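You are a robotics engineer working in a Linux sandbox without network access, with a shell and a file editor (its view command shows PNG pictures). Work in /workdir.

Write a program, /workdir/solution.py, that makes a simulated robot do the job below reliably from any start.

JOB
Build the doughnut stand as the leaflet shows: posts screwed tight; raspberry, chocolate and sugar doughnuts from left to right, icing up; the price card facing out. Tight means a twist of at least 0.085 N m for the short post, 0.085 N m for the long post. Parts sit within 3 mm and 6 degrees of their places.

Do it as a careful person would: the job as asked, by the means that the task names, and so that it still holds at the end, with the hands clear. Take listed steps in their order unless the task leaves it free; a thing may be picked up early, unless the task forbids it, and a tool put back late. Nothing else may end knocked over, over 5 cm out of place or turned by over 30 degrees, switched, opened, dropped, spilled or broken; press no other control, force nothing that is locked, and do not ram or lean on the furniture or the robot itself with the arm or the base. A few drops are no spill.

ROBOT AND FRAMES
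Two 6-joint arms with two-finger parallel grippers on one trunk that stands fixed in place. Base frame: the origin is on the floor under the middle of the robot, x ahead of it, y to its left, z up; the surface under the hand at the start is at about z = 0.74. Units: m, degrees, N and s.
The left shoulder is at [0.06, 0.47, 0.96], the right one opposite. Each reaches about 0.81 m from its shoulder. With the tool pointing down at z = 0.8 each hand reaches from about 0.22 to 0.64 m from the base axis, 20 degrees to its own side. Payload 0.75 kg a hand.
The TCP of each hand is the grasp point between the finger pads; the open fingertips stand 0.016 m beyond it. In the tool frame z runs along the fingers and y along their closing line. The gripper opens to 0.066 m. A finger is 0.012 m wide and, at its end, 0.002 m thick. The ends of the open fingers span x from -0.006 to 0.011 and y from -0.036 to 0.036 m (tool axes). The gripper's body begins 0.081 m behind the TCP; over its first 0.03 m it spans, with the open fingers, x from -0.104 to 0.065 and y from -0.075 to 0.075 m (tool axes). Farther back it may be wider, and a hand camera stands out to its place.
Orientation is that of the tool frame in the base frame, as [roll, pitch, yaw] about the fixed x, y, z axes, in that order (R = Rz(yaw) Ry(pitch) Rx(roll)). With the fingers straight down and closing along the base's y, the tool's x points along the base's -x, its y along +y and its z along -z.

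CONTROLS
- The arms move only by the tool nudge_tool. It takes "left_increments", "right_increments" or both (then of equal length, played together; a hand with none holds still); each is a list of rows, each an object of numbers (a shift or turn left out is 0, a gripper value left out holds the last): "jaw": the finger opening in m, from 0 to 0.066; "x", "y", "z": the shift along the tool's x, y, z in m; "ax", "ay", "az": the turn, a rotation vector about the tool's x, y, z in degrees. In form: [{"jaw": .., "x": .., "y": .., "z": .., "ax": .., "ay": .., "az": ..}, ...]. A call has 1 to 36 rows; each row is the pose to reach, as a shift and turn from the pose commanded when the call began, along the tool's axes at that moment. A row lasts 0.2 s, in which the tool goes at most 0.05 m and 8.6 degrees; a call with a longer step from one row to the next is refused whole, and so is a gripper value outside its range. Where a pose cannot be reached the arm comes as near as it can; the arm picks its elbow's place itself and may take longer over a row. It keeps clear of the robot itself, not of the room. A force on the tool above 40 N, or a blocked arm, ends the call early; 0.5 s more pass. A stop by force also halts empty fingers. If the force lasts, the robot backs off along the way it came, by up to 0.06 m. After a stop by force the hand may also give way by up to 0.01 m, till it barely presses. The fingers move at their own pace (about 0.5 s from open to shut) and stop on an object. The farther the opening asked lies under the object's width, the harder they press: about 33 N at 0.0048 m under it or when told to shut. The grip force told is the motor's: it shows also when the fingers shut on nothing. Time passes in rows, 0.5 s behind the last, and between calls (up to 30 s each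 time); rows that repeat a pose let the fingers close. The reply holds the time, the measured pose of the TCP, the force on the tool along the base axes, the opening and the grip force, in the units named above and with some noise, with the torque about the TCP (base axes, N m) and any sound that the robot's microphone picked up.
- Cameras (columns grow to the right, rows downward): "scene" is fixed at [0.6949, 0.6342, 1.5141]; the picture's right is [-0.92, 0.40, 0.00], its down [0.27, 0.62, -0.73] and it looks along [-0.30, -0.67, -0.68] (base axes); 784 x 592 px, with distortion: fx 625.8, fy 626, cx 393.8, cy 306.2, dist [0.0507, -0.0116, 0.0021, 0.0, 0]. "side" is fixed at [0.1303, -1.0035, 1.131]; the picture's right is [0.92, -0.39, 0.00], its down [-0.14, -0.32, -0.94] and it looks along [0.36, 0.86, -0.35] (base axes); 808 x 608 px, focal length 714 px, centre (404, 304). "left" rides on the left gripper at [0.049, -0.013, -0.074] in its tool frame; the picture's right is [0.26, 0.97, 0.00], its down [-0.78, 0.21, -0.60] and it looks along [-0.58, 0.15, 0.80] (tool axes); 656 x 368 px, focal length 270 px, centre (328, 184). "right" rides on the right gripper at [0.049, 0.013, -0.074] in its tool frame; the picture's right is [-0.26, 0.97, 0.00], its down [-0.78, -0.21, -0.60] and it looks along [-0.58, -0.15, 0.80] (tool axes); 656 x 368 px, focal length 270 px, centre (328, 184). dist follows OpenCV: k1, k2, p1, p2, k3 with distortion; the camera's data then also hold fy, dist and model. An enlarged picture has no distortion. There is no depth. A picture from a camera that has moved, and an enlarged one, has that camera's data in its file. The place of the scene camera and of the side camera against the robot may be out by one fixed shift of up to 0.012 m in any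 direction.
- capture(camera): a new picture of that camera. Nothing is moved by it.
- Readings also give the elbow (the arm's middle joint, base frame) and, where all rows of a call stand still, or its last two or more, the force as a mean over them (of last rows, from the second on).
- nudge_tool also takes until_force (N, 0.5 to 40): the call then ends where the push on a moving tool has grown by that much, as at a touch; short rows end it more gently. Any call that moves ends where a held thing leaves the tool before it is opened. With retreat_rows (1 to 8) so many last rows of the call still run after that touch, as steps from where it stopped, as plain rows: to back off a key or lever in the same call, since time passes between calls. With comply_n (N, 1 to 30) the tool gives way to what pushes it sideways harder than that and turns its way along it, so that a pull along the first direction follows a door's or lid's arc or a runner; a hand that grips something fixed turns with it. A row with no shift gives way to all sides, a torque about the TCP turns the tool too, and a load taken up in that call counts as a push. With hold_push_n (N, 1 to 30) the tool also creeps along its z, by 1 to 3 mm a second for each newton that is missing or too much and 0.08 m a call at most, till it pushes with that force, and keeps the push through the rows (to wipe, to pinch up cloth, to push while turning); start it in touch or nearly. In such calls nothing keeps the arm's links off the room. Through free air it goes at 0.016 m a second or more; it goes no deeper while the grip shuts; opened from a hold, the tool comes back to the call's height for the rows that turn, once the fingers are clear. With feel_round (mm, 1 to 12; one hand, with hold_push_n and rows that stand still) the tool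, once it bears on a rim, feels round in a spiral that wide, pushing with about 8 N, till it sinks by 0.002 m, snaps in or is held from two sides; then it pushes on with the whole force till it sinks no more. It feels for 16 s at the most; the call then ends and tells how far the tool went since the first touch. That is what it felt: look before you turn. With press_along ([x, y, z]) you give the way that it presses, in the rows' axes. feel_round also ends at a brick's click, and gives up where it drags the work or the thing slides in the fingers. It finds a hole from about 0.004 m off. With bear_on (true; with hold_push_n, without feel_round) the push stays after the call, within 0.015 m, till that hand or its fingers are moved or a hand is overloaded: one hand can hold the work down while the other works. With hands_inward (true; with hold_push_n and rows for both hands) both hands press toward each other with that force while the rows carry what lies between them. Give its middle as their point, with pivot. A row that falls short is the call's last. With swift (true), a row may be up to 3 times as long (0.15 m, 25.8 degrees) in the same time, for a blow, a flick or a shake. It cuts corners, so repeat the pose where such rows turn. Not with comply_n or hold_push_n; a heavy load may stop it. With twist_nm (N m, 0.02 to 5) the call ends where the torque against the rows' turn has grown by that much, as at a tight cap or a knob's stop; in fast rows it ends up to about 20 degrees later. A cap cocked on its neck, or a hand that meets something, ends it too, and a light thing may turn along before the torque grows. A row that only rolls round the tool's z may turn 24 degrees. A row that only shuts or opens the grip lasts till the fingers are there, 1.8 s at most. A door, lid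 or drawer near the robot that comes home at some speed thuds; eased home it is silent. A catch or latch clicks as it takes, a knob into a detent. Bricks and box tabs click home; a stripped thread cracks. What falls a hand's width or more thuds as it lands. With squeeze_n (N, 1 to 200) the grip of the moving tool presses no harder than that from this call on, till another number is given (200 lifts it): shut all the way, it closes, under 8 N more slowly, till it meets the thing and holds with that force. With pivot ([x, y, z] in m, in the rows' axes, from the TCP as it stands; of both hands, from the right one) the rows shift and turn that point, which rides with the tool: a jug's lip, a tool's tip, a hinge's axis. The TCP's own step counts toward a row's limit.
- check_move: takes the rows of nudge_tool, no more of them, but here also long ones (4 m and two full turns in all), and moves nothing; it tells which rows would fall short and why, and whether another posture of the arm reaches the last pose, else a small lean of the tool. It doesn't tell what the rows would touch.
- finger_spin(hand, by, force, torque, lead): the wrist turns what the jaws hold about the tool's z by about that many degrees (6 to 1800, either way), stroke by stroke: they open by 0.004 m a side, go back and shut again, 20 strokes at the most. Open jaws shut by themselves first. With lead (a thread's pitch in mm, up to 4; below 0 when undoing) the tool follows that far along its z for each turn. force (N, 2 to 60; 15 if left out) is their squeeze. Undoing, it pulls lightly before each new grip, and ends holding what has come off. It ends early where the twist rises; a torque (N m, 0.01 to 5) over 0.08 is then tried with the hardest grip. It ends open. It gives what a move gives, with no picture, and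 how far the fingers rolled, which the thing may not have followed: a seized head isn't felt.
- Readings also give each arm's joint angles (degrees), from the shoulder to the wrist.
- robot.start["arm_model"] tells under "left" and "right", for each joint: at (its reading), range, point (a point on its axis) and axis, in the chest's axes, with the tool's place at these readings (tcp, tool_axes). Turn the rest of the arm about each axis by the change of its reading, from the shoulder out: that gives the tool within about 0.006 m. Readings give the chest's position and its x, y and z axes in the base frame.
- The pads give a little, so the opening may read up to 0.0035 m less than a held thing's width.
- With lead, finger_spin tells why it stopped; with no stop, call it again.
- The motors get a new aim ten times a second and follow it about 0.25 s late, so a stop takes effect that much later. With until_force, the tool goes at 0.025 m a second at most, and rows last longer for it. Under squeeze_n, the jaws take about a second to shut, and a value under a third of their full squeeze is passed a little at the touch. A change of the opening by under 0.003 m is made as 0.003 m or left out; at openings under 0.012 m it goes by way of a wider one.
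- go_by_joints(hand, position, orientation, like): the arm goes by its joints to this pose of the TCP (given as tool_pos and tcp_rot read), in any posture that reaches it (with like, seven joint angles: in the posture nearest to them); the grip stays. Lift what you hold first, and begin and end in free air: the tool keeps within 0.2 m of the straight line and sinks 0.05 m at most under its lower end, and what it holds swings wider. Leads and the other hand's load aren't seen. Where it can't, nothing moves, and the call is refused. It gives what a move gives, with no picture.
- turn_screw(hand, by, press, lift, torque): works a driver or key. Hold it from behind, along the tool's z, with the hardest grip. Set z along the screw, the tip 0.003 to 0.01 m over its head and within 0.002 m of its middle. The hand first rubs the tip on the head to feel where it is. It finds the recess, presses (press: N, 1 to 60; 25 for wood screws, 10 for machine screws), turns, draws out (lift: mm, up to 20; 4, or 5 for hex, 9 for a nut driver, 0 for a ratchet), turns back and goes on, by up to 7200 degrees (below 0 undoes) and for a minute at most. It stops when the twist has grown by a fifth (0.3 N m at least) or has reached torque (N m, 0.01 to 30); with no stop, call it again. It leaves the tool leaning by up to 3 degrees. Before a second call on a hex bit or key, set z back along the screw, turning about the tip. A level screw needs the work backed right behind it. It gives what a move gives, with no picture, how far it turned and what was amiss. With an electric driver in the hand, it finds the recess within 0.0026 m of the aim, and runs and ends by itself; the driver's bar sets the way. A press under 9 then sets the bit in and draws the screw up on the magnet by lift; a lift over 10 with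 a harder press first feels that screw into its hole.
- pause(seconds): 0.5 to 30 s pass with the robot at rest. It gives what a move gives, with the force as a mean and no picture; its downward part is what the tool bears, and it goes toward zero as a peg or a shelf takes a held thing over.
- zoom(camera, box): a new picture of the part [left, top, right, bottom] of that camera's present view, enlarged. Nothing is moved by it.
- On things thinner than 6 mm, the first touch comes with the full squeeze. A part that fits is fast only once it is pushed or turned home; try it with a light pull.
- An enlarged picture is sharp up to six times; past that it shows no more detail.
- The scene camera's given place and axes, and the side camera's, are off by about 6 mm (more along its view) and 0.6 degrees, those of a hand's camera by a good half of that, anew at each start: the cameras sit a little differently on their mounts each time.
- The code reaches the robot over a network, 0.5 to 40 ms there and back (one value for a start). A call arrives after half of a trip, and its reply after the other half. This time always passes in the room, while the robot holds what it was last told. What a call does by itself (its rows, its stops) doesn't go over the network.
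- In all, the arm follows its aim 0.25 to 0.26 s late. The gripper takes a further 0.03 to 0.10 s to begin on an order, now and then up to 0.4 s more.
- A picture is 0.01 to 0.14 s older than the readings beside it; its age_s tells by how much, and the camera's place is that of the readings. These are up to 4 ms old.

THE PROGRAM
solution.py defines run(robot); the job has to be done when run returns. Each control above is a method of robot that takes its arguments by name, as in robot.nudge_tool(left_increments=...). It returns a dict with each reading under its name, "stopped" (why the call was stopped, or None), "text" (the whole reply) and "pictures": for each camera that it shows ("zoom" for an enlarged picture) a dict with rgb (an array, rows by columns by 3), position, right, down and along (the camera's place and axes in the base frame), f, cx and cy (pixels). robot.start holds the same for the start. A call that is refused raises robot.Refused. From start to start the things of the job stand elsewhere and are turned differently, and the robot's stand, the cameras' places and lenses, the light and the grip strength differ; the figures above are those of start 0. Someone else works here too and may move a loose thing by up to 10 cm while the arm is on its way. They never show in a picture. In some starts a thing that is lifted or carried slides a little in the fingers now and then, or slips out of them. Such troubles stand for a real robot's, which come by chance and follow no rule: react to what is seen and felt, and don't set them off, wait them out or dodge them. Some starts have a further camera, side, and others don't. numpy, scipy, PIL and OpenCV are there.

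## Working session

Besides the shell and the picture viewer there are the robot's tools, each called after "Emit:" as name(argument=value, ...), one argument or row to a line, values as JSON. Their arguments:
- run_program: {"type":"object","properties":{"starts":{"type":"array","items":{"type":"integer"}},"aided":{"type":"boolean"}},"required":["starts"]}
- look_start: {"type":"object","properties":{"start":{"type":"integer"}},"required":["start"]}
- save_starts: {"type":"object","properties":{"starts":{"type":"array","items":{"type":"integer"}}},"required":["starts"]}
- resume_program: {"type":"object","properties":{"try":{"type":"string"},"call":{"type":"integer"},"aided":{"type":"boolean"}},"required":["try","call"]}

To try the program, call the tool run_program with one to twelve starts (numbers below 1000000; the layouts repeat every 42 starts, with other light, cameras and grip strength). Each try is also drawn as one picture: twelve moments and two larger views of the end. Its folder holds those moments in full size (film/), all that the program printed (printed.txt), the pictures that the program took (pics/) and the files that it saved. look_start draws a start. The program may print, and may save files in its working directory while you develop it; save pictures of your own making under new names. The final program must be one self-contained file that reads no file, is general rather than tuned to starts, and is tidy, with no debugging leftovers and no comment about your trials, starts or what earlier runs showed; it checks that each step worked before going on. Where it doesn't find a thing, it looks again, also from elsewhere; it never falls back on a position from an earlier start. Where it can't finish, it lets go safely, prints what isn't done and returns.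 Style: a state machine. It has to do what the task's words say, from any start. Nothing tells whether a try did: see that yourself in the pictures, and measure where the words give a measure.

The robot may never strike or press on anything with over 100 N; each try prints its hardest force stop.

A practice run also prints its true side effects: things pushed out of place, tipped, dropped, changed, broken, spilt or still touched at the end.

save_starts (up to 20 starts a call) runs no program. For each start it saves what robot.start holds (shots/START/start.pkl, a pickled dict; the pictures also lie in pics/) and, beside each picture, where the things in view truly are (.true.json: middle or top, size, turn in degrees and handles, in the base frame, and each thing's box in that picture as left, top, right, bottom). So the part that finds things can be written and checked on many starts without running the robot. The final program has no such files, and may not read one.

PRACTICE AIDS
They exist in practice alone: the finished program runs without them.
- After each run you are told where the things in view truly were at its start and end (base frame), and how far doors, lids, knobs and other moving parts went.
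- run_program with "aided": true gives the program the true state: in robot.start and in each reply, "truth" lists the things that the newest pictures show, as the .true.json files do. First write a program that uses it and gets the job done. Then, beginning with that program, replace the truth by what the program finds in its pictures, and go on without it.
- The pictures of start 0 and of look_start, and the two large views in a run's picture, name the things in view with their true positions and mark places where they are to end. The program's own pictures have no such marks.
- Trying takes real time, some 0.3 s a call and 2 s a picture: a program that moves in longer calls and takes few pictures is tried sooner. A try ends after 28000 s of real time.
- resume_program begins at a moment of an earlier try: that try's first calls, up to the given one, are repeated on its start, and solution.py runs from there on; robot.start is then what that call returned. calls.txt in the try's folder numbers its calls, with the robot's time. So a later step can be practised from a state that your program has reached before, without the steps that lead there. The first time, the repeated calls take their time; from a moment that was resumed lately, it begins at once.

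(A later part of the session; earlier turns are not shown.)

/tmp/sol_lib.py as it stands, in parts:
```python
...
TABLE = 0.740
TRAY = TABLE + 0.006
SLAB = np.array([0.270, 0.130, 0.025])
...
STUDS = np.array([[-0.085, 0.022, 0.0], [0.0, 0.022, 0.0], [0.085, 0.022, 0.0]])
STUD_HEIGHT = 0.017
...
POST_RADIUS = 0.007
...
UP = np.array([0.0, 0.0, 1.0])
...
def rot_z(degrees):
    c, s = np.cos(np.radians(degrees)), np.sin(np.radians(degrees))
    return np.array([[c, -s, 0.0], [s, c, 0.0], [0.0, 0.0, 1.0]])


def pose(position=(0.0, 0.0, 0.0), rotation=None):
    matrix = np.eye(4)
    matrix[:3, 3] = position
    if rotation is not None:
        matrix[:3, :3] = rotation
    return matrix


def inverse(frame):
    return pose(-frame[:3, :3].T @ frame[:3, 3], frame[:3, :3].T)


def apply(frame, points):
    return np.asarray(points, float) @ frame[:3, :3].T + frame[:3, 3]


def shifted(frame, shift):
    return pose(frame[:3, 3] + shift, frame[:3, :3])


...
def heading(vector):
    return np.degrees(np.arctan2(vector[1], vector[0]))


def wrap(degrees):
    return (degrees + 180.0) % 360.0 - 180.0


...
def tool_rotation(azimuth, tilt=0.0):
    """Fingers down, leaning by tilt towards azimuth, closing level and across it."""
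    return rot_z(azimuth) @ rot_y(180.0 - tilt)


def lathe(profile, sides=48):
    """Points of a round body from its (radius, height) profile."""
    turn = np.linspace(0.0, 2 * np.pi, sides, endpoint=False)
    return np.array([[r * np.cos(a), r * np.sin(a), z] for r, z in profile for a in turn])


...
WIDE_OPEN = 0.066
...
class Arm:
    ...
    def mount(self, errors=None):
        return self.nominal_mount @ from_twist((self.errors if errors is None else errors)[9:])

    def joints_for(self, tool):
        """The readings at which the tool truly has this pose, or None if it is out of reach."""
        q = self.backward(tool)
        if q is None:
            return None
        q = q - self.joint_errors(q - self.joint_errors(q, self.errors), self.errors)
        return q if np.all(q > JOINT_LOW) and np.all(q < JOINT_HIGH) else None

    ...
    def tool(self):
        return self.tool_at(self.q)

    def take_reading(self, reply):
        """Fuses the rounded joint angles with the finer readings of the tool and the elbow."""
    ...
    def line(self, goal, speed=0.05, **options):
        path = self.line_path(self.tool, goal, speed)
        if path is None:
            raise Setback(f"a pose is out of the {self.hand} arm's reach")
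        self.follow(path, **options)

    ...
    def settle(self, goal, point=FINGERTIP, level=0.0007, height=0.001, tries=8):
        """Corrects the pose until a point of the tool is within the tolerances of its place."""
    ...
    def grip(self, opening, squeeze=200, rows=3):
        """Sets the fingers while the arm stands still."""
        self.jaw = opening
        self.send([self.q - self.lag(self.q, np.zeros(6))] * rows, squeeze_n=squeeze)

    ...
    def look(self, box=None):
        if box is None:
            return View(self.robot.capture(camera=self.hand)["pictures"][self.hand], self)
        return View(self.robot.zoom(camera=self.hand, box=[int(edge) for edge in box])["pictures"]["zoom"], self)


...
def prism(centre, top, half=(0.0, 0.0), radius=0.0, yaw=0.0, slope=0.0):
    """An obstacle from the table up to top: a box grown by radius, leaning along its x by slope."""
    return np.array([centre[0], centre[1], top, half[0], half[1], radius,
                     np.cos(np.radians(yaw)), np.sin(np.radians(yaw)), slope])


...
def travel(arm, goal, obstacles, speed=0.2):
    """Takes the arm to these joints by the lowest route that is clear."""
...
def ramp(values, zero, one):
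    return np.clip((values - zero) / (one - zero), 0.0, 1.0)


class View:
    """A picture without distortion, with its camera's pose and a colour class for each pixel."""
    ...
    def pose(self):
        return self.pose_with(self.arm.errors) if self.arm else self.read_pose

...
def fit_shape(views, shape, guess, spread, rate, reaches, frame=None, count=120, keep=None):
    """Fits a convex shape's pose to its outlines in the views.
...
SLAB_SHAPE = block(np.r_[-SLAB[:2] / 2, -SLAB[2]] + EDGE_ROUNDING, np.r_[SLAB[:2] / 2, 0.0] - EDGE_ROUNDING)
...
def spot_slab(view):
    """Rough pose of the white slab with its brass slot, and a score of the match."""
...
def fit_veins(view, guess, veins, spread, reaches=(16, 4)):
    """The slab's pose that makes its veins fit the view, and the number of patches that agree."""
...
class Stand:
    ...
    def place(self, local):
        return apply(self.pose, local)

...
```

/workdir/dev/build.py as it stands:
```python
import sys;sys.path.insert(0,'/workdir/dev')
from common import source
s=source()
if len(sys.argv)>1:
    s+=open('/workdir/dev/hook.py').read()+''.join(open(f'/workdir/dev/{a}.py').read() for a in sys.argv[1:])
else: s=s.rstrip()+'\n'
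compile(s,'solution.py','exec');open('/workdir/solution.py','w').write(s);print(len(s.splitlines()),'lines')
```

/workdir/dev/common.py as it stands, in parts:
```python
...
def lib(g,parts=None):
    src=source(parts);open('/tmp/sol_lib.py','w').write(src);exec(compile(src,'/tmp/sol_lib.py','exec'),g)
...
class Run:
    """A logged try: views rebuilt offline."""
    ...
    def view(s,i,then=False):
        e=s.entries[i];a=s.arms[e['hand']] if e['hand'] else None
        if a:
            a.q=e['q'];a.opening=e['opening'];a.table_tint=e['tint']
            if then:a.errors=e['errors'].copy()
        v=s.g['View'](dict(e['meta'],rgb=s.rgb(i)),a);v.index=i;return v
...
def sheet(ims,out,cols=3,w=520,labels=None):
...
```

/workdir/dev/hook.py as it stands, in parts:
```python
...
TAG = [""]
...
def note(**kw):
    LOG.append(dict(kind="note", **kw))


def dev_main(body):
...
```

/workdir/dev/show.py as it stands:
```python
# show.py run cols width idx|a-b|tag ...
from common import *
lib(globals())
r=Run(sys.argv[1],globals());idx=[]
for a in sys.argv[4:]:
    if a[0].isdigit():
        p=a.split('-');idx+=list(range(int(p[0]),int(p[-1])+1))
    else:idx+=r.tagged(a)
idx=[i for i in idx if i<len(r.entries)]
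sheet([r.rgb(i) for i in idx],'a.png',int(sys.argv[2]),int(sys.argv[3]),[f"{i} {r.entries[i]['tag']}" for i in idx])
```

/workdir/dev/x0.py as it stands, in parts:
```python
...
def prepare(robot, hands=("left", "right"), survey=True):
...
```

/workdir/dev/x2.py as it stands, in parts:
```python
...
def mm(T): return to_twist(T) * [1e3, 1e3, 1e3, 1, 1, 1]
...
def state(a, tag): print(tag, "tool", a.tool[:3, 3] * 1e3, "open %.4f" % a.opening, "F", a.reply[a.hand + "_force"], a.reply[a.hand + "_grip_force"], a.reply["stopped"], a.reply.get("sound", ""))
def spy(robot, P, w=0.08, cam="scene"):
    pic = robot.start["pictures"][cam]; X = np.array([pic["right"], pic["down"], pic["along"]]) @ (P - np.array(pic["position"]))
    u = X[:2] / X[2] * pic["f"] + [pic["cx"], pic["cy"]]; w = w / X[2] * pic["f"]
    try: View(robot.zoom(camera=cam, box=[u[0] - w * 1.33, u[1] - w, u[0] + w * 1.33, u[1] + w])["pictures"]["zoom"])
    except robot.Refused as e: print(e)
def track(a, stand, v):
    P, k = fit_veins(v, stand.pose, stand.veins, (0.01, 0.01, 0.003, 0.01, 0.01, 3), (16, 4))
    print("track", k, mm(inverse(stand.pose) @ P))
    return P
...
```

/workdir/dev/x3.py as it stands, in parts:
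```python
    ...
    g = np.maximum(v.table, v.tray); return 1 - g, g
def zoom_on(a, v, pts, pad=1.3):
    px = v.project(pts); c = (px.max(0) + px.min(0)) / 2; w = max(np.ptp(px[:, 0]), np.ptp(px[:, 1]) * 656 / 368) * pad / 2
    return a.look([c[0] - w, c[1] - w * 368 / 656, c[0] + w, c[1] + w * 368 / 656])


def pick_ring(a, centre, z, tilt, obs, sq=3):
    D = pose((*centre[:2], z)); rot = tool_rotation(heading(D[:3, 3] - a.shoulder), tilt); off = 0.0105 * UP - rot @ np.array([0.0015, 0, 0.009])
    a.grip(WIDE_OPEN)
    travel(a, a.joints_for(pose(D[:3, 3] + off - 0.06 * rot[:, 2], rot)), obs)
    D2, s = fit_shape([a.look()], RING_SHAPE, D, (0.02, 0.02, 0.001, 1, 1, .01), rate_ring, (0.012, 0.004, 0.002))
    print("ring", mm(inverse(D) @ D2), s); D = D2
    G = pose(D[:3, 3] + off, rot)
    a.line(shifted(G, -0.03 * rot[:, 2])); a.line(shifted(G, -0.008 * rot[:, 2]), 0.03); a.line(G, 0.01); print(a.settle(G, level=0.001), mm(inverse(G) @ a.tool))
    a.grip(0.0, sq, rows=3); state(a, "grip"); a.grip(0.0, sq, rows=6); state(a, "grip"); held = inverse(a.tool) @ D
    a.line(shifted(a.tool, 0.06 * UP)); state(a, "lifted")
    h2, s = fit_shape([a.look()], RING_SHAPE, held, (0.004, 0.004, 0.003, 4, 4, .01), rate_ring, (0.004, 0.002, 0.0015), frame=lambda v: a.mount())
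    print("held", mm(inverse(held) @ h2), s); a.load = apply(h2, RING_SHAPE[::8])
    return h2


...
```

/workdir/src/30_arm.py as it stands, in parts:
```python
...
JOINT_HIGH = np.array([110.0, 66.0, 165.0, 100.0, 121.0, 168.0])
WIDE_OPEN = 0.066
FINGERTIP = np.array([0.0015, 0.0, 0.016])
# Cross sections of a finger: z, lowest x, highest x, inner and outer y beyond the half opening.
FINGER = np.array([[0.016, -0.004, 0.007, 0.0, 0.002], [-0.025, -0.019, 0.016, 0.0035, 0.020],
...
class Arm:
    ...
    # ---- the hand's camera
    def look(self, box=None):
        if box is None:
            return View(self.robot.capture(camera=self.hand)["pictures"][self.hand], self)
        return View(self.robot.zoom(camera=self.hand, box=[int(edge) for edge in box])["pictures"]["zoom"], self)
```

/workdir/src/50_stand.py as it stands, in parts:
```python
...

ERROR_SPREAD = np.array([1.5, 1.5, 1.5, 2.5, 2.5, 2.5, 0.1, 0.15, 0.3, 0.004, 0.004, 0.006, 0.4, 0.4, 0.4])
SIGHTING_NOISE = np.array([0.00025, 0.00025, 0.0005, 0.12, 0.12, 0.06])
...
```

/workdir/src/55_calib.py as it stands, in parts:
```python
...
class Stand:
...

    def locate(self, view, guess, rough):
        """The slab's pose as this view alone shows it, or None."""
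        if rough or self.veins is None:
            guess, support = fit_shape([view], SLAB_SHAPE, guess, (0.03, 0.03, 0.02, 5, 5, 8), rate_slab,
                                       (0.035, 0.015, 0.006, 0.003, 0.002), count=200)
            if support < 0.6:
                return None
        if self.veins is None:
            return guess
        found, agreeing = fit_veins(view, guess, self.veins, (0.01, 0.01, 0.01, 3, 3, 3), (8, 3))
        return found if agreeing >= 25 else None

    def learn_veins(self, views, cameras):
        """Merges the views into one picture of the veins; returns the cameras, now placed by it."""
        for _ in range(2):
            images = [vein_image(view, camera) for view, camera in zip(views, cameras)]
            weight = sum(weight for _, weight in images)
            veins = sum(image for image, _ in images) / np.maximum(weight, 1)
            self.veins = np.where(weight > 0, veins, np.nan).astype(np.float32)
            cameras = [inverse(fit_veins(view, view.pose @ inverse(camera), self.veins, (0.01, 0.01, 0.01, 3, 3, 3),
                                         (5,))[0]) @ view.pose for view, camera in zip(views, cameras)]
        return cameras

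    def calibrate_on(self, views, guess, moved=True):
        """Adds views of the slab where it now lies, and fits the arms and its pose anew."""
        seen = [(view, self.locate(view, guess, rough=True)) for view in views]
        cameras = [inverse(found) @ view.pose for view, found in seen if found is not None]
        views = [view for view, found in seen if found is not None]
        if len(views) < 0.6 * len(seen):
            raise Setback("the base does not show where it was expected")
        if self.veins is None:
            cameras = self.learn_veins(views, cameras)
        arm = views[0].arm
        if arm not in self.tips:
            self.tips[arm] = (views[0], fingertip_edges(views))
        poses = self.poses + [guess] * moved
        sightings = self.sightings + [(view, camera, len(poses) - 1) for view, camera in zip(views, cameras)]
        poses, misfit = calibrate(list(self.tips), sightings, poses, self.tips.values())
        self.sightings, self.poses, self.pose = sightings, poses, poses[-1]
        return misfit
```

```bash
cd /workdir && head -36 runs/013_start21/printed.txt | cut -c1-220
```

```text
slab [0.4  0.03 0.77] 45.0 1.3772968
left misfit 0.5992420945114647 [ 0.18  0.01  0.16 -1.51  0.3   1.79 -0.01 -0.04  0.04] [-0.95 -3.24  7.16] [0.22 0.07 0.03] [415.54  38.87] 47.749020997173105
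200 0.057 0.057 held [-0.25 -0.54 17.79] [-0.42  0.03 18.3 ] [ 0.01  0.01 -1.  ] 1.0
15 0.0573 0.0573 held [-1.   -0.26 17.8 ] [-0.22  0.02 18.55] [ 0.02  0.   -1.  ] 1.0
200 0.057 0.057 held [ 0.96 -0.12 17.87] [ 0.66  0.05 18.27] [ 0.  0. -1.] 1.0
200 0.057 0.057 held [ 1.25 -0.38 17.92] [ 0.98  0.02 18.41] [ 0.  0. -1.] 1.0
15 0.0573 0.0573 held [-0.46  0.57 17.74] [-0.46  0.04 18.41] [ 0.01  0.   -1.  ] 1.0
8 0.0575 0.0575 held [ 0.85  0.58 17.99] [ 1.24  0.03 18.35] [ 0.  0. -1.] 1.0
200 0.057 0.057 held [-0.12  0.6  17.15] [ 0.14  0.04 17.48] [ 0.01  0.   -1.  ] 1.0
25 0.057 0.057 held [ 0.11  0.26 18.35] [ 0.51  0.03 18.6 ] [ 0.    0.01 -1.  ] 1.0
disc [-0.54 -0.23 -0.17 -0.01 -0.   -0.  ] 1.0
True [-0.43 -0.01  0.86 -0.19 -0.    0.29]
grip tool [355.38 464.12 756.92] open 0.0564 F [-0.6, -0.2, 0.6] 19.5 None 
held [-0.05  0.54 17.09] [ 0.38 -0.06 17.65] [ 0.01  0.01 -1.  ] 1.0
track 69 [ 0.06  0.16 -0.3   0.   -0.   -0.01]
held [-0.48 -0.36 19.08] [ 0.05 -0.01 -1.  ] 0.956989247311828
True [ 0.34  0.15  0.31  0.   -0.01 -0.11]
probe (0.8, 0) (1.9 -0.1|-0.7) (1.7 0.1|1.0) (1.5 0.5|0.9) (1.4 1.5|0.9) (1.4 1.6|0.9) [1.3, 0.0, 10.1]
probe (0, 1.2) (0.3 0.5|1.4) (-0.9 1.2|1.4) (-0.9 1.0|1.9) (-1.3 0.1|2.5) (-1.2 0.1|2.6) [-6.8, 7.0, 8.0]
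probe (-1.6, 0) (-1.2 -0.7|1.0) (-1.2 -0.3|1.0) (-1.6 0.5|1.8) (-1.0 -0.1|5.6) (-1.7 -1.3|8.9) [-0.7, 0.3, -0.3]
probe (0, -2) (-0.8 -0.4|-0.7) (0.0 -1.8|1.8) (-0.5 -1.2|3.1) (-1.0 -1.6|4.3) (-0.5 -0.6|6.8) [0.7, -2.0, 1.9]
probe (2.5, 0) (1.9 0.1|-0.1) (2.6 -0.3|1.0) (2.7 0.7|1.2) (2.6 1.1|1.2) (2.1 2.1|1.2) [-3.8, 3.1, 7.7]
probe (0, 3) (-0.4 3.6|0.6) (-0.5 3.4|1.2) (-0.5 3.7|1.1) (-0.6 4.0|1.3) (-0.5 4.2|1.3) [0.8, -0.5, 12.3]
feel [-0.23 -0.24  2.57] 18.200000000000045 {'stopped': None, 't': 274.6, 'the left tool went since the first touch': [-0.0065, 0.0037, -0.0015]}
0.018 [-0.33  0.08 -0.36] [-3.4, 3.6, -0.3]
0.013 [-0.77 -0.14 -0.46] [-1.8, 2.3, 1.6]
0.008 [-0.99 -1.27  1.47] [-1.9, 1.9, 0.6]
0.003 [-0.48 -0.92  1.59] [-0.4, -2.9, 0.8]
0.0005 [-0.73 -0.97  0.89] [1.4, -2.1, -1.5]
track 91 [-0.11  0.05 -0.2   0.   -0.   -0.04]
track 132 [-0.05 -0.06  0.13  0.   -0.   -0.04]
seated [0.54 0.37 0.06 0.53 0.12 0.  ] 0.9083333333333333
post [ 1.35  4.09  0.99  0.37 -0.46  0.  ] 0.9459459459459459
True [-0.22 -0.2  -0.2  -0.02  0.17 -0.1 ]
grip tool [489.89 340.26 825.99] open 0.0128 F [-2.3, 1.1, 0.7] 16.6 None 
track 33 [-0.13 -0.05 -0.03  0.    0.    0.05]
```

```bash
cd /workdir
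cd dev && python3 show.py 013 4 420 26-45; tail -22 ../runs/013_start21/printed.txt | head -3 | cut -c1-200
```

```text
seated [0.54 0.37 0.06 0.53 0.12 0.  ] 0.9083333333333333
post [ 1.35  4.09  0.99  0.37 -0.46  0.  ] 0.9459459459459459
True [-0.22 -0.2  -0.2  -0.02  0.17 -0.1 ]
```

View /workdir/out/a.png

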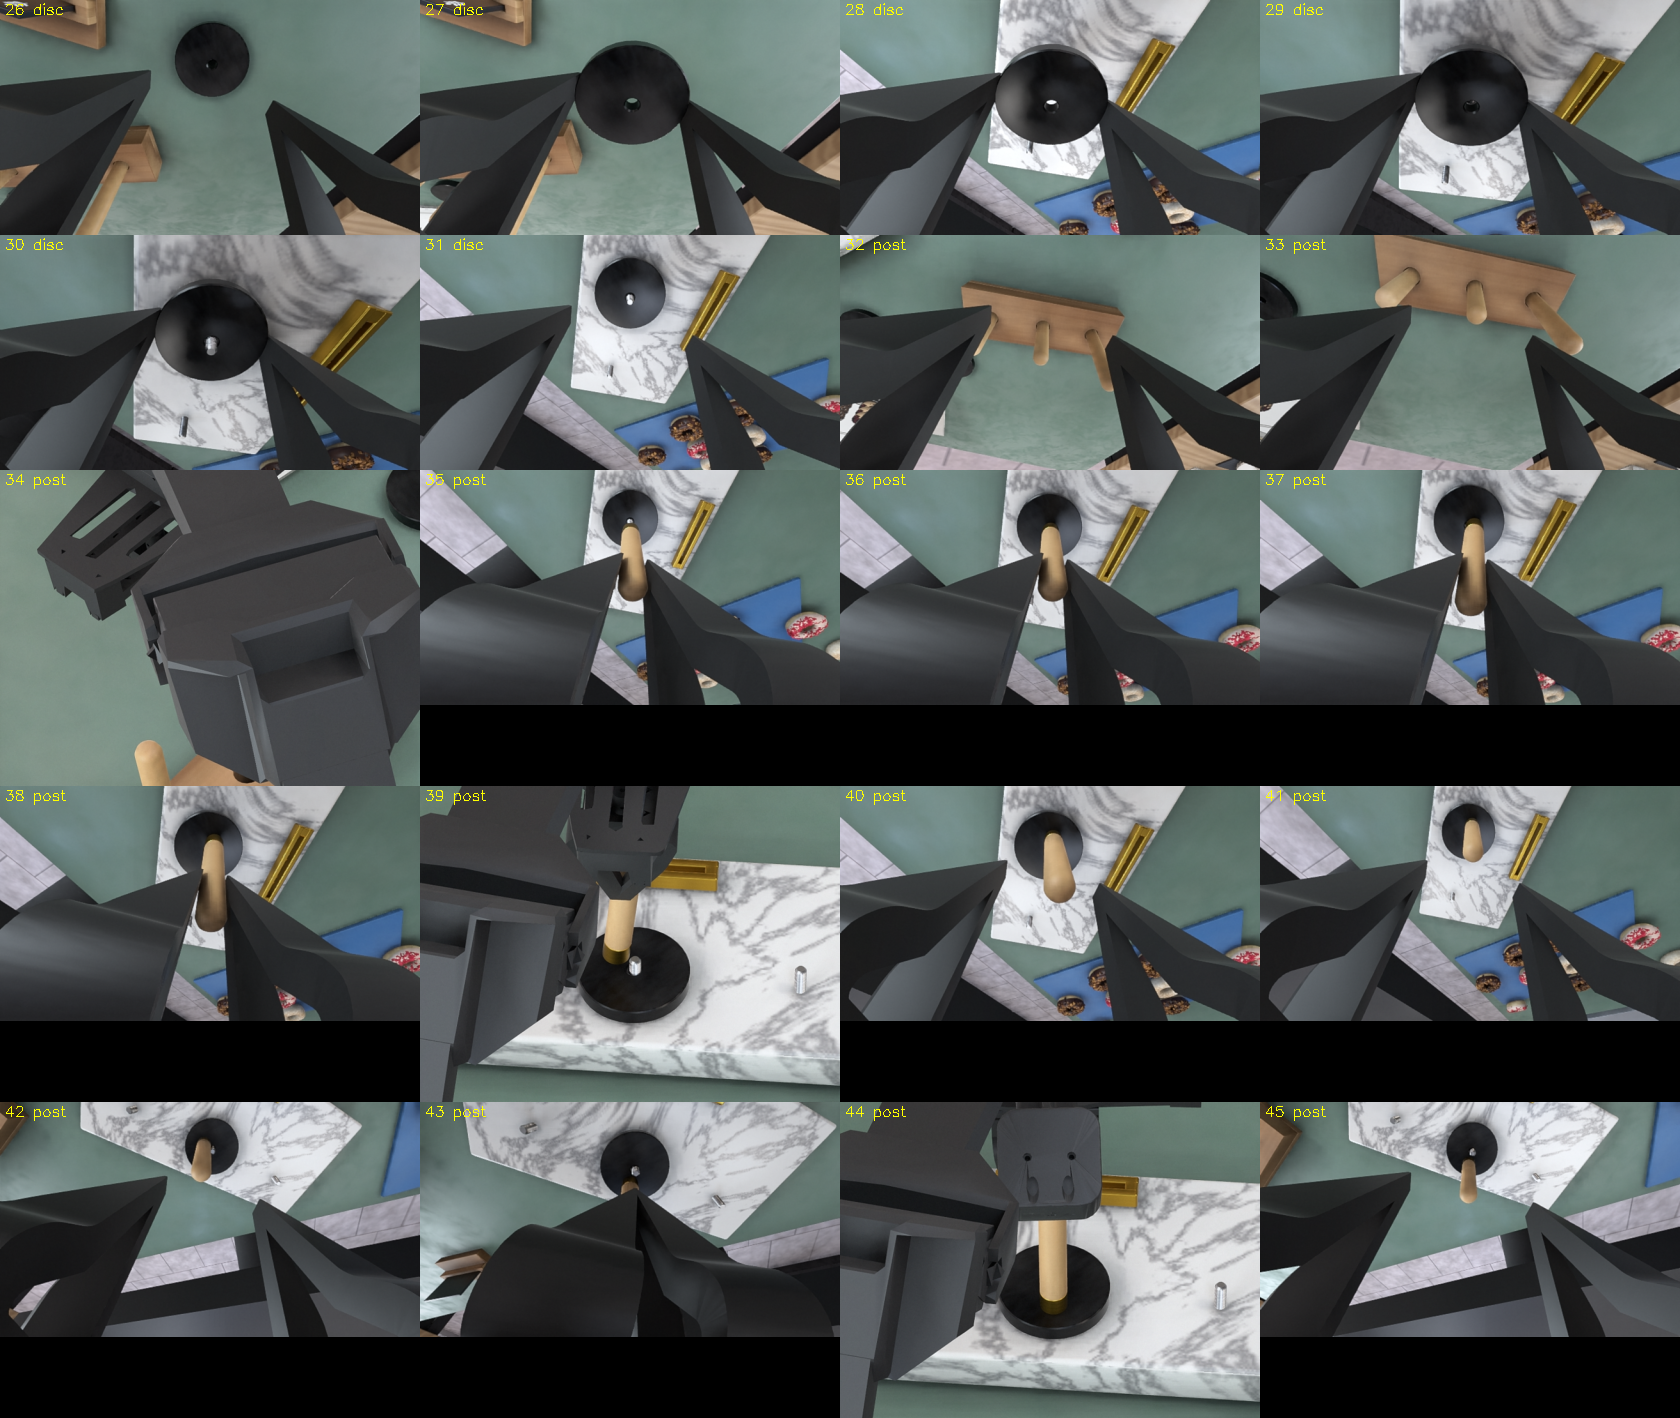

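```bash
cd /workdir
cat > dev/x7.py <<'E'
def wood_shape(L):
    return lathe([(POST_RADIUS, 0.007), (POST_RADIUS, L - 0.007)] + [(POST_RADIUS * np.cos(a), L - 0.007 + 0.007 * np.sin(a)) for a in np.radians([20, 40, 60, 80])], 32)
def rate_wood(v):
    w = v.warm * (1 - v.brass) * ramp(v.light, 0.25, 0.4); return w, np.ones_like(w)
def lower(a, E, depth):
    a.line(shifted(E, 0.008 * UP), 0.03); a.line(shifted(E, 0.002 * UP), 0.01); a.settle(shifted(E, 0.002 * UP), level=0.0005); out = []
    for h in np.arange(0.0005, depth, 0.0015):
        a.line(shifted(E, -h * UP), 0.01, learn=False); out.append((a.tool[:3, 3] - E[:3, 3]) * 1e3)
        if a.tool[2, 3] - E[2, 3] + h > 0.0035: break
    print("lower", " ".join("(%.1f %.1f|%.1f)" % tuple(o) for o in out))


def do_post2(robot, L, stand, centre, length, k, obs, tilt, torque):
    TAG[0] = "post"
    S = wood_shape(length)
    D = pose((*centre[:2], 0.748)); rot = tool_rotation(heading(D[:3, 3] - L.shoulder), tilt); top = D[:3, 3] + (length - 0.008) * UP
    L.grip(WIDE_OPEN)
    travel(L, L.joints_for(pose(top + 0.05 * UP + 0.05 * rot[:, 1] - 0.02 * rot[:, 2], rot)), obs); v1 = L.look()
    travel(L, L.joints_for(pose(top - 0.045 * rot[:, 2], rot)), obs); v2 = L.look(); zoom_on(L, v2, apply(D, S), 2)
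    D2, s = fit_shape([v1, v2], S, D, (0.01, 0.01, 0.003, 3, 3, .01), rate_wood, (0.006, 0.003, 0.0015), keep=lambda p: p[:, 2] > 0.03)
    print("post", mm(inverse(D) @ D2), s); D = D2
    G = pose(apply(D, (0, 0, length - 0.012)), rot) @ pose((-0.0015, 0, -0.008))
    L.grip(0.04)
    L.line(shifted(G, -0.01 * rot[:, 2]), 0.03); L.line(G, 0.01); print(L.settle(G), mm(inverse(G) @ L.tool))
    L.grip(0.0, 200, rows=6); state(L, "grip"); held = inverse(L.tool) @ D
    L.line(shifted(L.tool, 0.035 * UP), 0.03); L.line(shifted(L.tool, 0.03 * UP) @ pose((0, 0, -0.02))); L.load = apply(held, S[::8])
    P = stand.place(STUDS[k]); rot = tool_rotation(heading(P - L.shoulder), tilt)
    goal = lambda P, h: pose(P + h * UP - rot @ held[:3, 3], rot)
    travel(L, L.joints_for(goal(P, 0.04)), obs)
    v = L.look(); P = apply(track(L, stand, v), STUDS[k]); z = zoom_on(L, v, apply(L.tool @ held, S))
    for w in (v, z):
        h2, s = fit_shape([w], S, held, (0.004, 0.004, 0.002, 4, 4, .01), rate_wood, (0.004, 0.0015, 0.001), frame=lambda v: L.mount())
        print("held", held[:3, 3] * 1e3, h2[:3, 3] * 1e3, rot @ h2[:3, 2], s)
    held = h2; note(what="held", held=held)
    lower(L, goal(P, STUD_HEIGHT), 0.0085); L.look(); spy(robot, P + 0.04 * UP)
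    L.line(L.tool, learn=False); L.load = None
    L.grip(0.04); L.look(); L.line(L.tool @ pose((0, 0, -0.04)))
    T = pose(P + (0.012 + length - 0.008) * UP, tool_rotation(heading(P - L.shoulder)))
    L.line(shifted(T, 0.04 * UP)); v1 = L.look()
    L.line(shifted(T, 0.04 * UP) @ pose(rotation=rot_z(70))); v2 = L.look()
    D = pose(P + 0.012 * UP)
    D2, s = fit_shape([v1, v2], S, D, (0.002, 0.002, 0.003, 8, 8, .01), rate_wood, (0.01, 0.005, 0.003, 0.0015)); print("loose", mm(inverse(D) @ D2), s)
    L.line(shifted(T, 0.03 * UP)); L.line(T, 0.02); L.settle(T); L.grip(0.0, 15, rows=6); state(L, "regrip")
    for i in range(6):
        r = robot.finger_spin(hand="left", by=720, lead=1.0, torque=torque, force=20); L.take_reading(r); L.command = None
        print({k: v for k, v in r.items() if not k.startswith(("left", "right", "chest", "text", "pict", "truth"))}, mm(inverse(T) @ L.tool))
        v = L.look(); D2, s = fit_shape([v], S, D, (0.002, 0.002, 0.003, 2, 2, .01), rate_wood, (0.005, 0.003, 0.0015)); print("  foot", mm(inverse(pose(P)) @ D2), s)
        if r["stopped"]: break
    r = robot.finger_spin(hand="left", by=90, lead=1.0, torque=torque, force=20); L.take_reading(r); L.command = None
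    print({k: v for k, v in r.items() if not k.startswith(("left", "right", "chest", "text", "pict", "truth"))}, mm(inverse(T) @ L.tool))
    L.grip(WIDE_OPEN); L.line(shifted(L.tool, 0.04 * UP)); L.look(); spy(robot, P + 0.04 * UP)


def drag(L, stand, k, shift, obs):
    P = stand.place(STUDS[k]); rot = tool_rotation(heading(P - L.shoulder)); G = pose(P + 0.019 * UP, rot)
    L.grip(0.03); travel(L, L.joints_for(shifted(G, 0.04 * UP)), obs); L.line(G, 0.02); L.settle(G); L.grip(0.0, 200, rows=6); state(L, "stud")
    end = shifted(G, np.r_[shift, 0]); L.line(end, 0.04, learn=False); print("drag", (L.tool[:3, 3] - end[:3, 3]) * 1e3, mm(inverse(end) @ L.tool)[3:], L.reply["left_force"])
    L.line(L.tool, learn=False); L.grip(0.03); L.line(shifted(L.tool, 0.08 * UP)); L.look()


def body(robot):
    L, R, stand = prepare(robot, survey=False)
    obs = [prism((0.665, 0.334), 0.86, (0.085, 0.03), yaw=-124), prism((0.398, 0.327), 0.80, radius=0.04), prism(stand.pose[:3, 3], 0.786, SLAB[:2] / 2, yaw=heading(stand.pose[:3, 0]))]
    def attempt(f, *a, **k):
        try: f(*a, **k)
        except Setback as e: print("SETBACK", e); L.load = R.load = None
    attempt(do_disc, robot, L, stand, (0.496, 0.269), 1, obs)
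    attempt(do_post2, robot, L, stand, (0.665, 0.334), 0.085, 1, obs, 20, 0.3)
    obs.append(prism(stand.place(STUDS[1]), 0.865, radius=0.008))
    spot = np.array([0.27, -0.02, TABLE])
    for n, c in enumerate(((0.407, -0.163), (0.421, -0.247))):
        attempt(do_ring, robot, L, R, stand, c, TRAY, 20, spot, 1, n, obs)
    attempt(do_card, robot, L, stand, (0.398, 0.327), -99, obs, test=True)
    attempt(drag, L, stand, 2, (0.0, 0.13), obs)


run = dev_main(body)
E
python3 dev/build.py x0 x2 x3 x7
```

```text
1180 lines
```

Emit:
run_program(
  starts=[4],
)

```text
start 4: the program ran to its end; ended at 48 s after 23 calls; force stops 0; side effects: none; picture: runs/014_start4/film.png
truly, at the start (base frame, m): marble stand base middle [0.398, 0.118, 0.762], turned -8.0 degrees; price card middle [0.398, 0.327, 0.775], turned -99.0 degrees; slate disc middle [0.337, 0.52, 0.744], turned 61.0 degrees; mini raspberry doughnut middle [0.407, -0.163, 0.756], turned 100.0 degrees; mini raspberry doughnut middle [0.574, -0.134, 0.756], turned 167.0 degrees; mini raspberry doughnut middle [0.346, -0.304, 0.756], turned -8.0 degrees; slate disc middle [0.496, 0.269, 0.744], turned 90.0 degrees; mini chocolate doughnut middle [0.323, -0.178, 0.756], turned -59.0 degrees; mini chocolate doughnut middle [0.476, -0.065, 0.756], turned 8.0 degrees; mini chocolate doughnut middle [0.505, -0.233, 0.756], turned 75.0 degrees; mini chocolate doughnut middle [0.392, -0.08, 0.756], turned 142.0 degrees; slate disc middle [0.445, 0.595, 0.744], turned 3.0 degrees; mini sugar doughnut middle [0.421, -0.247, 0.756], turned -151.0 degrees; mini sugar doughnut middle [0.52, -0.43, 0.75], turned -168.0 degrees; mini sugar doughnut middle [0.491, -0.149, 0.756], turned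 -17.0 degrees; short post middle [0.665, 0.334, 0.79], turned -124.0 degrees
truly, at the end (base frame, m): marble stand base middle [0.398, 0.118, 0.762], turned -8.0 degrees; price card middle [0.398, 0.327, 0.775], turned -99.0 degrees; slate disc middle [0.337, 0.52, 0.744], turned 61.0 degrees; mini raspberry doughnut middle [0.407, -0.163, 0.756], turned 100.0 degrees; mini raspberry doughnut middle [0.574, -0.134, 0.756], turned 167.0 degrees; mini raspberry doughnut middle [0.346, -0.304, 0.756], turned -8.0 degrees; slate disc middle [0.496, 0.269, 0.744], turned 90.0 degrees; mini chocolate doughnut middle [0.323, -0.178, 0.756], turned -59.0 degrees; mini chocolate doughnut middle [0.476, -0.065, 0.756], turned 8.0 degrees; mini chocolate doughnut middle [0.505, -0.233, 0.756], turned 75.0 degrees; mini chocolate doughnut middle [0.392, -0.08, 0.756], turned 142.0 degrees; slate disc middle [0.445, 0.595, 0.744], turned 3.0 degrees; mini sugar doughnut middle [0.421, -0.247, 0.756], turned -151.0 degrees; mini sugar doughnut middle [0.52, -0.43, 0.75], turned -168.0 degrees; mini sugar doughnut middle [0.491, -0.149, 0.756], turned -17.0 degrees; short post middle [0.665, 0.334, 0.79], turned -124.0 degrees
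slab [0.43 0.13 0.77] -10.0 0.47867996
Traceback (most recent call last):
  File "solution.py", line 1165, in body
    L, R, stand = prepare(robot, survey=False)
                  ~~~~~~~^^^^^^^^^^^^^^^^^^^^^
  File "solution.py", line 925, in prepare
    print(h, "misfit", stand.calibrate_on(views, B, h == 'left'), a.errors[:9], a.errors[9:12] * 1e3, a.errors[12:], stand.pose[:2, 3] * 1e3, heading(stand.pose[:3, 0]))
                       ~~~~~~~~~~~~~~~~~~^^^^^^^^^^^^^^^^^^^^^^^
  File "solution.py", line 820, in calibrate_on
    raise Setback("the base does not show where it was expected")
<run_path>.Setback: the base does not show where it was expected

calls 23 t 47.9 views 10 cpu 4
```

```bash
cd /workdir && head -62 runs/014_start4/printed.txt | cut -c1-200
```

```text
slab [0.43 0.13 0.77] -10.0 0.47867996
Traceback (most recent call last):
  File "solution.py", line 1165, in body
    L, R, stand = prepare(robot, survey=False)
                  ~~~~~~~^^^^^^^^^^^^^^^^^^^^^
  File "solution.py", line 925, in prepare
    print(h, "misfit", stand.calibrate_on(views, B, h == 'left'), a.errors[:9], a.errors[9:12] * 1e3, a.errors[12:], stand.pose[:2, 3] * 1e3, heading(stand.pose[:3, 0]))
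                       ~~~~~~~~~~~~~~~~~~^^^^^^^^^^^^^^^^^^^^^^^
  File "solution.py", line 820, in calibrate_on
    raise Setback("the base does not show where it was expected")
<run_path>.Setback: the base does not show where it was expected

calls 23 t 47.9 views 10 cpu 4
```

```bash
cd /workdir/dev && cat > t6.py <<'E'
from common import *
lib(globals())
r=Run(sys.argv[1],globals());ims=[]
for i in map(int,sys.argv[2:]):
    v=r.view(i);ims+=[v.rgb,(np.dstack([np.maximum(v.white,v.warm),np.maximum(v.table,v.white),np.maximum(v.tray,v.white)])*v.open[...,None]*255).astype(np.uint8)];print(v.arm.table_tint,spot_slab(v)[1])
sheet(ims,'a.png',4,420)
E
python3 t6.py 014 0 1 2 3 5 7
```

```text
[ -0.17  -0.09 139.56] 0.0
[ -0.17  -0.09 139.56] 0.47867996
[ -0.17  -0.09 139.56] 1.0970683
[ -0.17  -0.09 139.56] 1.0364661
[ -0.17  -0.08 142.76] 1.2621548
[ -0.17  -0.08 142.76] 1.0263064
```

View /workdir/out/a.png

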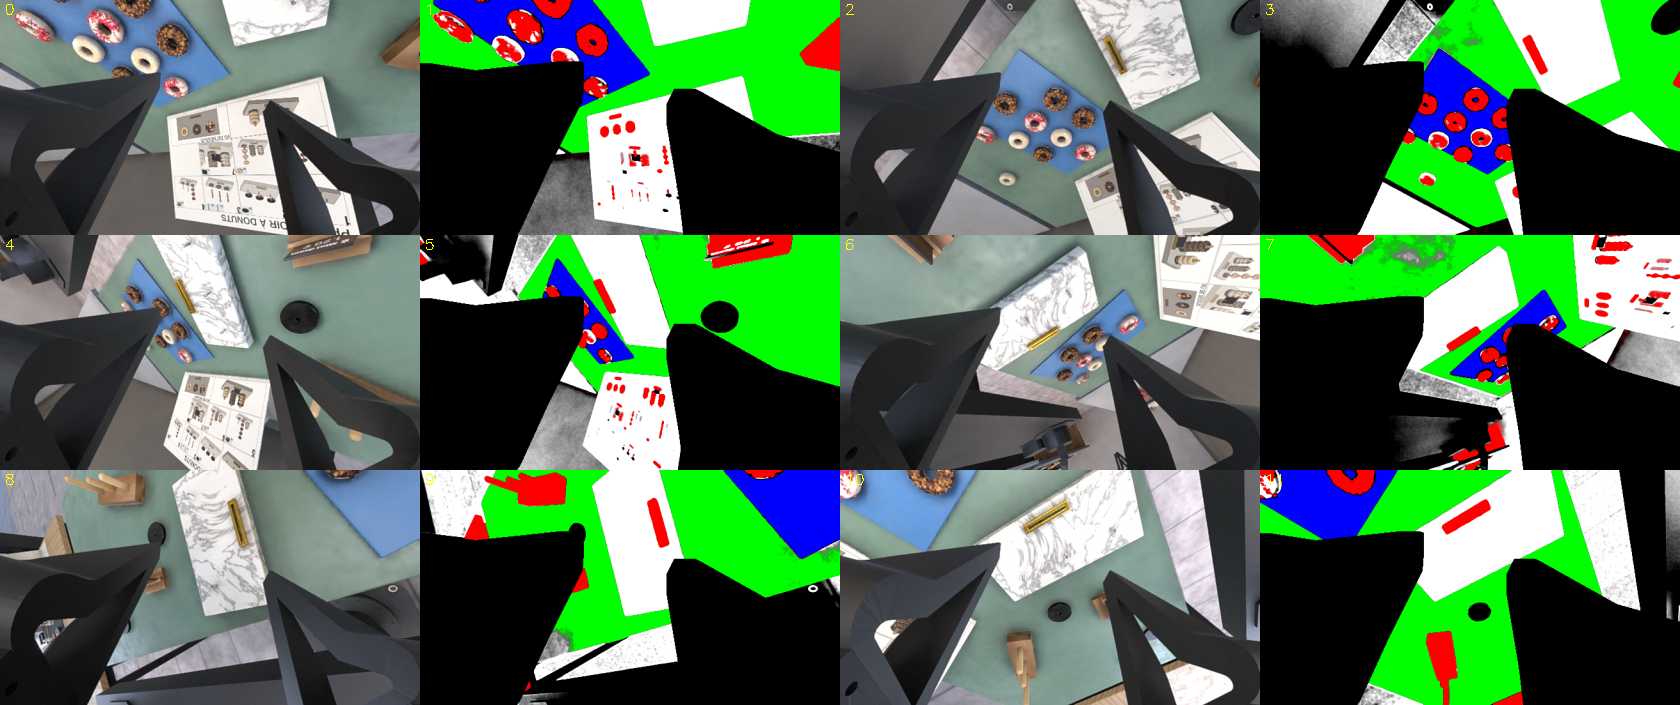

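```bash
cd /workdir && python3 - <<'E'
s=open('src/55_calib.py').read()
old=s[s.index("    def locate(self"):s.index("    def learn_veins")]
new='''    def locate(self, view, guess):
        """The slab's pose as this view alone shows it, or None."""
        for attempt in range(2):
            start = spot_slab(view)[0] if attempt else guess
            if start is None:
                return None
            found, support = fit_shape([view], SLAB_SHAPE, start, (0.03, 0.03, 0.02, 5, 5, 8), rate_slab,
                                       (0.035, 0.015, 0.006, 0.003, 0.002), count=200)
            if self.veins is None and support > 0.75 and abs(wrap(heading(found[:, 0]) - heading(guess[:, 0]))) < 30:
                return found
            if self.veins is not None and support > 0.4:
                found, agreeing = fit_veins(view, found, self.veins, (0.01, 0.01, 0.01, 3, 3, 3), (8, 3))
                if agreeing >= 25:
                    return found
        return None

'''
s=s.replace(old,new).replace("self.locate(view, guess, rough=True)","self.locate(view, guess)")
open('src/55_calib.py','w').write(s)
E
python3 dev/build.py x0 x2 x3 x7
```

```text
1184 lines
```

Emit:
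run_program(
  starts=[4],
)

```text
start 4: the program ran to its end; ended at 145 s after 78 calls; force stops 0; side effects: none; picture: runs/015_start4/film.png
truly, at the start (base frame, m): marble stand base middle [0.398, 0.118, 0.762], turned -8.0 degrees; price card middle [0.398, 0.327, 0.775], turned -99.0 degrees; slate disc middle [0.337, 0.52, 0.744], turned 61.0 degrees; mini raspberry doughnut middle [0.407, -0.163, 0.756], turned 100.0 degrees; mini raspberry doughnut middle [0.574, -0.134, 0.756], turned 167.0 degrees; mini raspberry doughnut middle [0.346, -0.304, 0.756], turned -8.0 degrees; slate disc middle [0.496, 0.269, 0.744], turned 90.0 degrees; mini chocolate doughnut middle [0.323, -0.178, 0.756], turned -59.0 degrees; mini chocolate doughnut middle [0.476, -0.065, 0.756], turned 8.0 degrees; mini chocolate doughnut middle [0.505, -0.233, 0.756], turned 75.0 degrees; mini chocolate doughnut middle [0.392, -0.08, 0.756], turned 142.0 degrees; slate disc middle [0.445, 0.595, 0.744], turned 3.0 degrees; mini sugar doughnut middle [0.421, -0.247, 0.756], turned -151.0 degrees; mini sugar doughnut middle [0.52, -0.43, 0.75], turned -168.0 degrees; mini sugar doughnut middle [0.491, -0.149, 0.756], turned -17.0 degrees; short post middle [0.665, 0.334, 0.79], turned -124.0 degrees
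truly, at the end (base frame, m): marble stand base middle [0.398, 0.118, 0.762], turned -8.0 degrees; price card middle [0.398, 0.327, 0.775], turned -99.0 degrees; slate disc middle [0.337, 0.52, 0.744], turned 61.0 degrees; mini raspberry doughnut middle [0.407, -0.163, 0.756], turned 100.0 degrees; mini raspberry doughnut middle [0.574, -0.134, 0.756], turned 167.0 degrees; mini raspberry doughnut middle [0.346, -0.304, 0.756], turned -8.0 degrees; slate disc middle [0.401, 0.14, 0.772], turned 106.0 degrees; mini chocolate doughnut middle [0.323, -0.178, 0.756], turned -59.0 degrees; mini chocolate doughnut middle [0.476, -0.065, 0.756], turned 8.0 degrees; mini chocolate doughnut middle [0.505, -0.233, 0.756], turned 75.0 degrees; mini chocolate doughnut middle [0.392, -0.08, 0.756], turned 142.0 degrees; slate disc middle [0.445, 0.595, 0.744], turned 3.0 degrees; mini sugar doughnut middle [0.421, -0.247, 0.756], turned -151.0 degrees; mini sugar doughnut middle [0.52, -0.43, 0.75], turned -168.0 degrees; mini sugar doughnut middle [0.491, -0.149, 0.756], turned -17.0 degrees; short post middle [0.665, 0.334, 0.79], turned -124.0 degrees
slab [0.43 0.13 0.77] -10.0 0.5685142
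left misfit 0.7844055690736094 [-0.29 -0.36  0.04  4.15 -0.81  0.14  0.    0.   -0.04] [-2.88 -2.13 -3.1 ] [0.2  0.02 0.04] [392.83 109.42] -8.769674797272208
right misfit 0.6920618837502659 [ 1.21  0.38 -0.14 -3.86 -0.47  4.1  -0.   -0.05 -0.03] [1.26 3.95 3.62] [ 0.17 -0.18 -0.03] [399.37 115.96] -7.767970082206703
disc [ 2.78 -1.59  0.51  0.04 -0.05  0.  ] 0.7916666666666666
True [ 0.52  0.12  0.75 -0.03 -0.07 -0.1 ]
grip tool [499.09 267.38 757.86] open 0.0566 F [2.6, -0.9, 0.8] 21.7 None 
held [ 0.37 -0.11 17.35] [-0.19  0.21 17.54] [ 0.   -0.01 -1.  ] 0.9891304347826086
track 45 [-0.12  0.12 -0.08  0.   -0.    0.09]
held [-0.22  0.28 17.65] [ 0. -0. -1.] 0.989247311827957
True [ 0.33 -0.38  0.21 -0.15  0.08 -0.02]
0.018 [ 0.33  0.94 -0.74] [1.1, -1.5, 1.7]
0.013 [-0.32  0.28  0.9 ] [-1.3, 2.6, 1.9]
0.008 [-0.61 -0.28  0.18] [-1.5, 1.4, 0.7]
0.003 [-0.08  0.12  0.16] [1.1, -0.9, -0.2]
0.0005 [-0.57  0.8  -0.01] [-1.0, 0.9, -0.1]
track 56 [ 0.26  0.17  0.22  0.   -0.    0.01]
track 84 [ 0.2  -0.13 -0.13  0.   -0.   -0.01]
seated [ 0.74  0.32 -0.85  0.58 -0.04 -0.  ] 1.0
Traceback (most recent call last):
  File "solution.py", line 852, in call
    reply = getattr(self._r, name)(**kw)
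Refused: -17 is not a number from 0 to 368

calls 77 t 145.2 views 25 cpu 17
```

```bash
cd /workdir && head -c 3800 runs/015_start4/printed.txt | cut -c1-200
```

```text
slab [0.43 0.13 0.77] -10.0 0.5685142
left misfit 0.7844055690736094 [-0.29 -0.36  0.04  4.15 -0.81  0.14  0.    0.   -0.04] [-2.88 -2.13 -3.1 ] [0.2  0.02 0.04] [392.83 109.42] -8.769674797272208
right misfit 0.6920618837502659 [ 1.21  0.38 -0.14 -3.86 -0.47  4.1  -0.   -0.05 -0.03] [1.26 3.95 3.62] [ 0.17 -0.18 -0.03] [399.37 115.96] -7.767970082206703
disc [ 2.78 -1.59  0.51  0.04 -0.05  0.  ] 0.7916666666666666
True [ 0.52  0.12  0.75 -0.03 -0.07 -0.1 ]
grip tool [499.09 267.38 757.86] open 0.0566 F [2.6, -0.9, 0.8] 21.7 None 
held [ 0.37 -0.11 17.35] [-0.19  0.21 17.54] [ 0.   -0.01 -1.  ] 0.9891304347826086
track 45 [-0.12  0.12 -0.08  0.   -0.    0.09]
held [-0.22  0.28 17.65] [ 0. -0. -1.] 0.989247311827957
True [ 0.33 -0.38  0.21 -0.15  0.08 -0.02]
0.018 [ 0.33  0.94 -0.74] [1.1, -1.5, 1.7]
0.013 [-0.32  0.28  0.9 ] [-1.3, 2.6, 1.9]
0.008 [-0.61 -0.28  0.18] [-1.5, 1.4, 0.7]
0.003 [-0.08  0.12  0.16] [1.1, -0.9, -0.2]
0.0005 [-0.57  0.8  -0.01] [-1.0, 0.9, -0.1]
track 56 [ 0.26  0.17  0.22  0.   -0.    0.01]
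track 84 [ 0.2  -0.13 -0.13  0.   -0.   -0.01]
seated [ 0.74  0.32 -0.85  0.58 -0.04 -0.  ] 1.0
Traceback (most recent call last):
  File "solution.py", line 852, in call
    reply = getattr(self._r, name)(**kw)
Refused: -17 is not a number from 0 to 368

calls 77 t 145.2 views 25 cpu 17
```

```bash
cd /workdir && python3 - <<'E'
s=open('src/30_arm.py').read()
s=s[:s.index("    def look(self")]+'''    def look(self):
        return View(self.robot.capture(camera=self.hand)["pictures"][self.hand], self)

    def close_up(self, points, margin=0.012):
        """An enlarged picture of the part of the view that holds these points."""
        local = apply(inverse(self.tool @ self.mount()), points)
        pixels = local[:, :2] / local[:, 2:] * HAND_FOCAL + HAND_PICTURE / 2
        extent = np.ptp(pixels, axis=0) + 2 * margin * HAND_FOCAL / local[:, 2].min()
        size = HAND_PICTURE * np.clip(np.max(extent / HAND_PICTURE), 0.2, 1.0)
        corner = np.clip((pixels.max(0) + pixels.min(0) - size) / 2, 0, HAND_PICTURE - size)
        box = [int(edge) for edge in np.r_[corner, corner + size]]
        return View(self.robot.zoom(camera=self.hand, box=box)["pictures"]["zoom"], self)


'''
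s=s.replace("WIDE_OPEN = 0.066\n","WIDE_OPEN = 0.066\nHAND_FOCAL, HAND_PICTURE = 270.0, np.array([656, 368])\n")
open('src/30_arm.py','w').write(s)
s=open('dev/x3.py').read()
a=s.index("def zoom_on");b=s.index("def pick_ring")
s=s[:a]+"def zoom_on(a, v, pts, pad=1.3):\n    return a.close_up(pts)\n\n\n"+s[b:]
open('dev/x3.py','w').write(s)
E
sed -i 's/ERROR_SPREAD = np.array(\[1.5, 1.5, 1.5, 2.5, 2.5, 2.5,/ERROR_SPREAD = np.array([1.0, 1.0, 1.0, 3.0, 3.0, 3.0,/' src/50_stand.py
python3 dev/build.py x0 x2 x3 x7
```

```text
1192 lines
```

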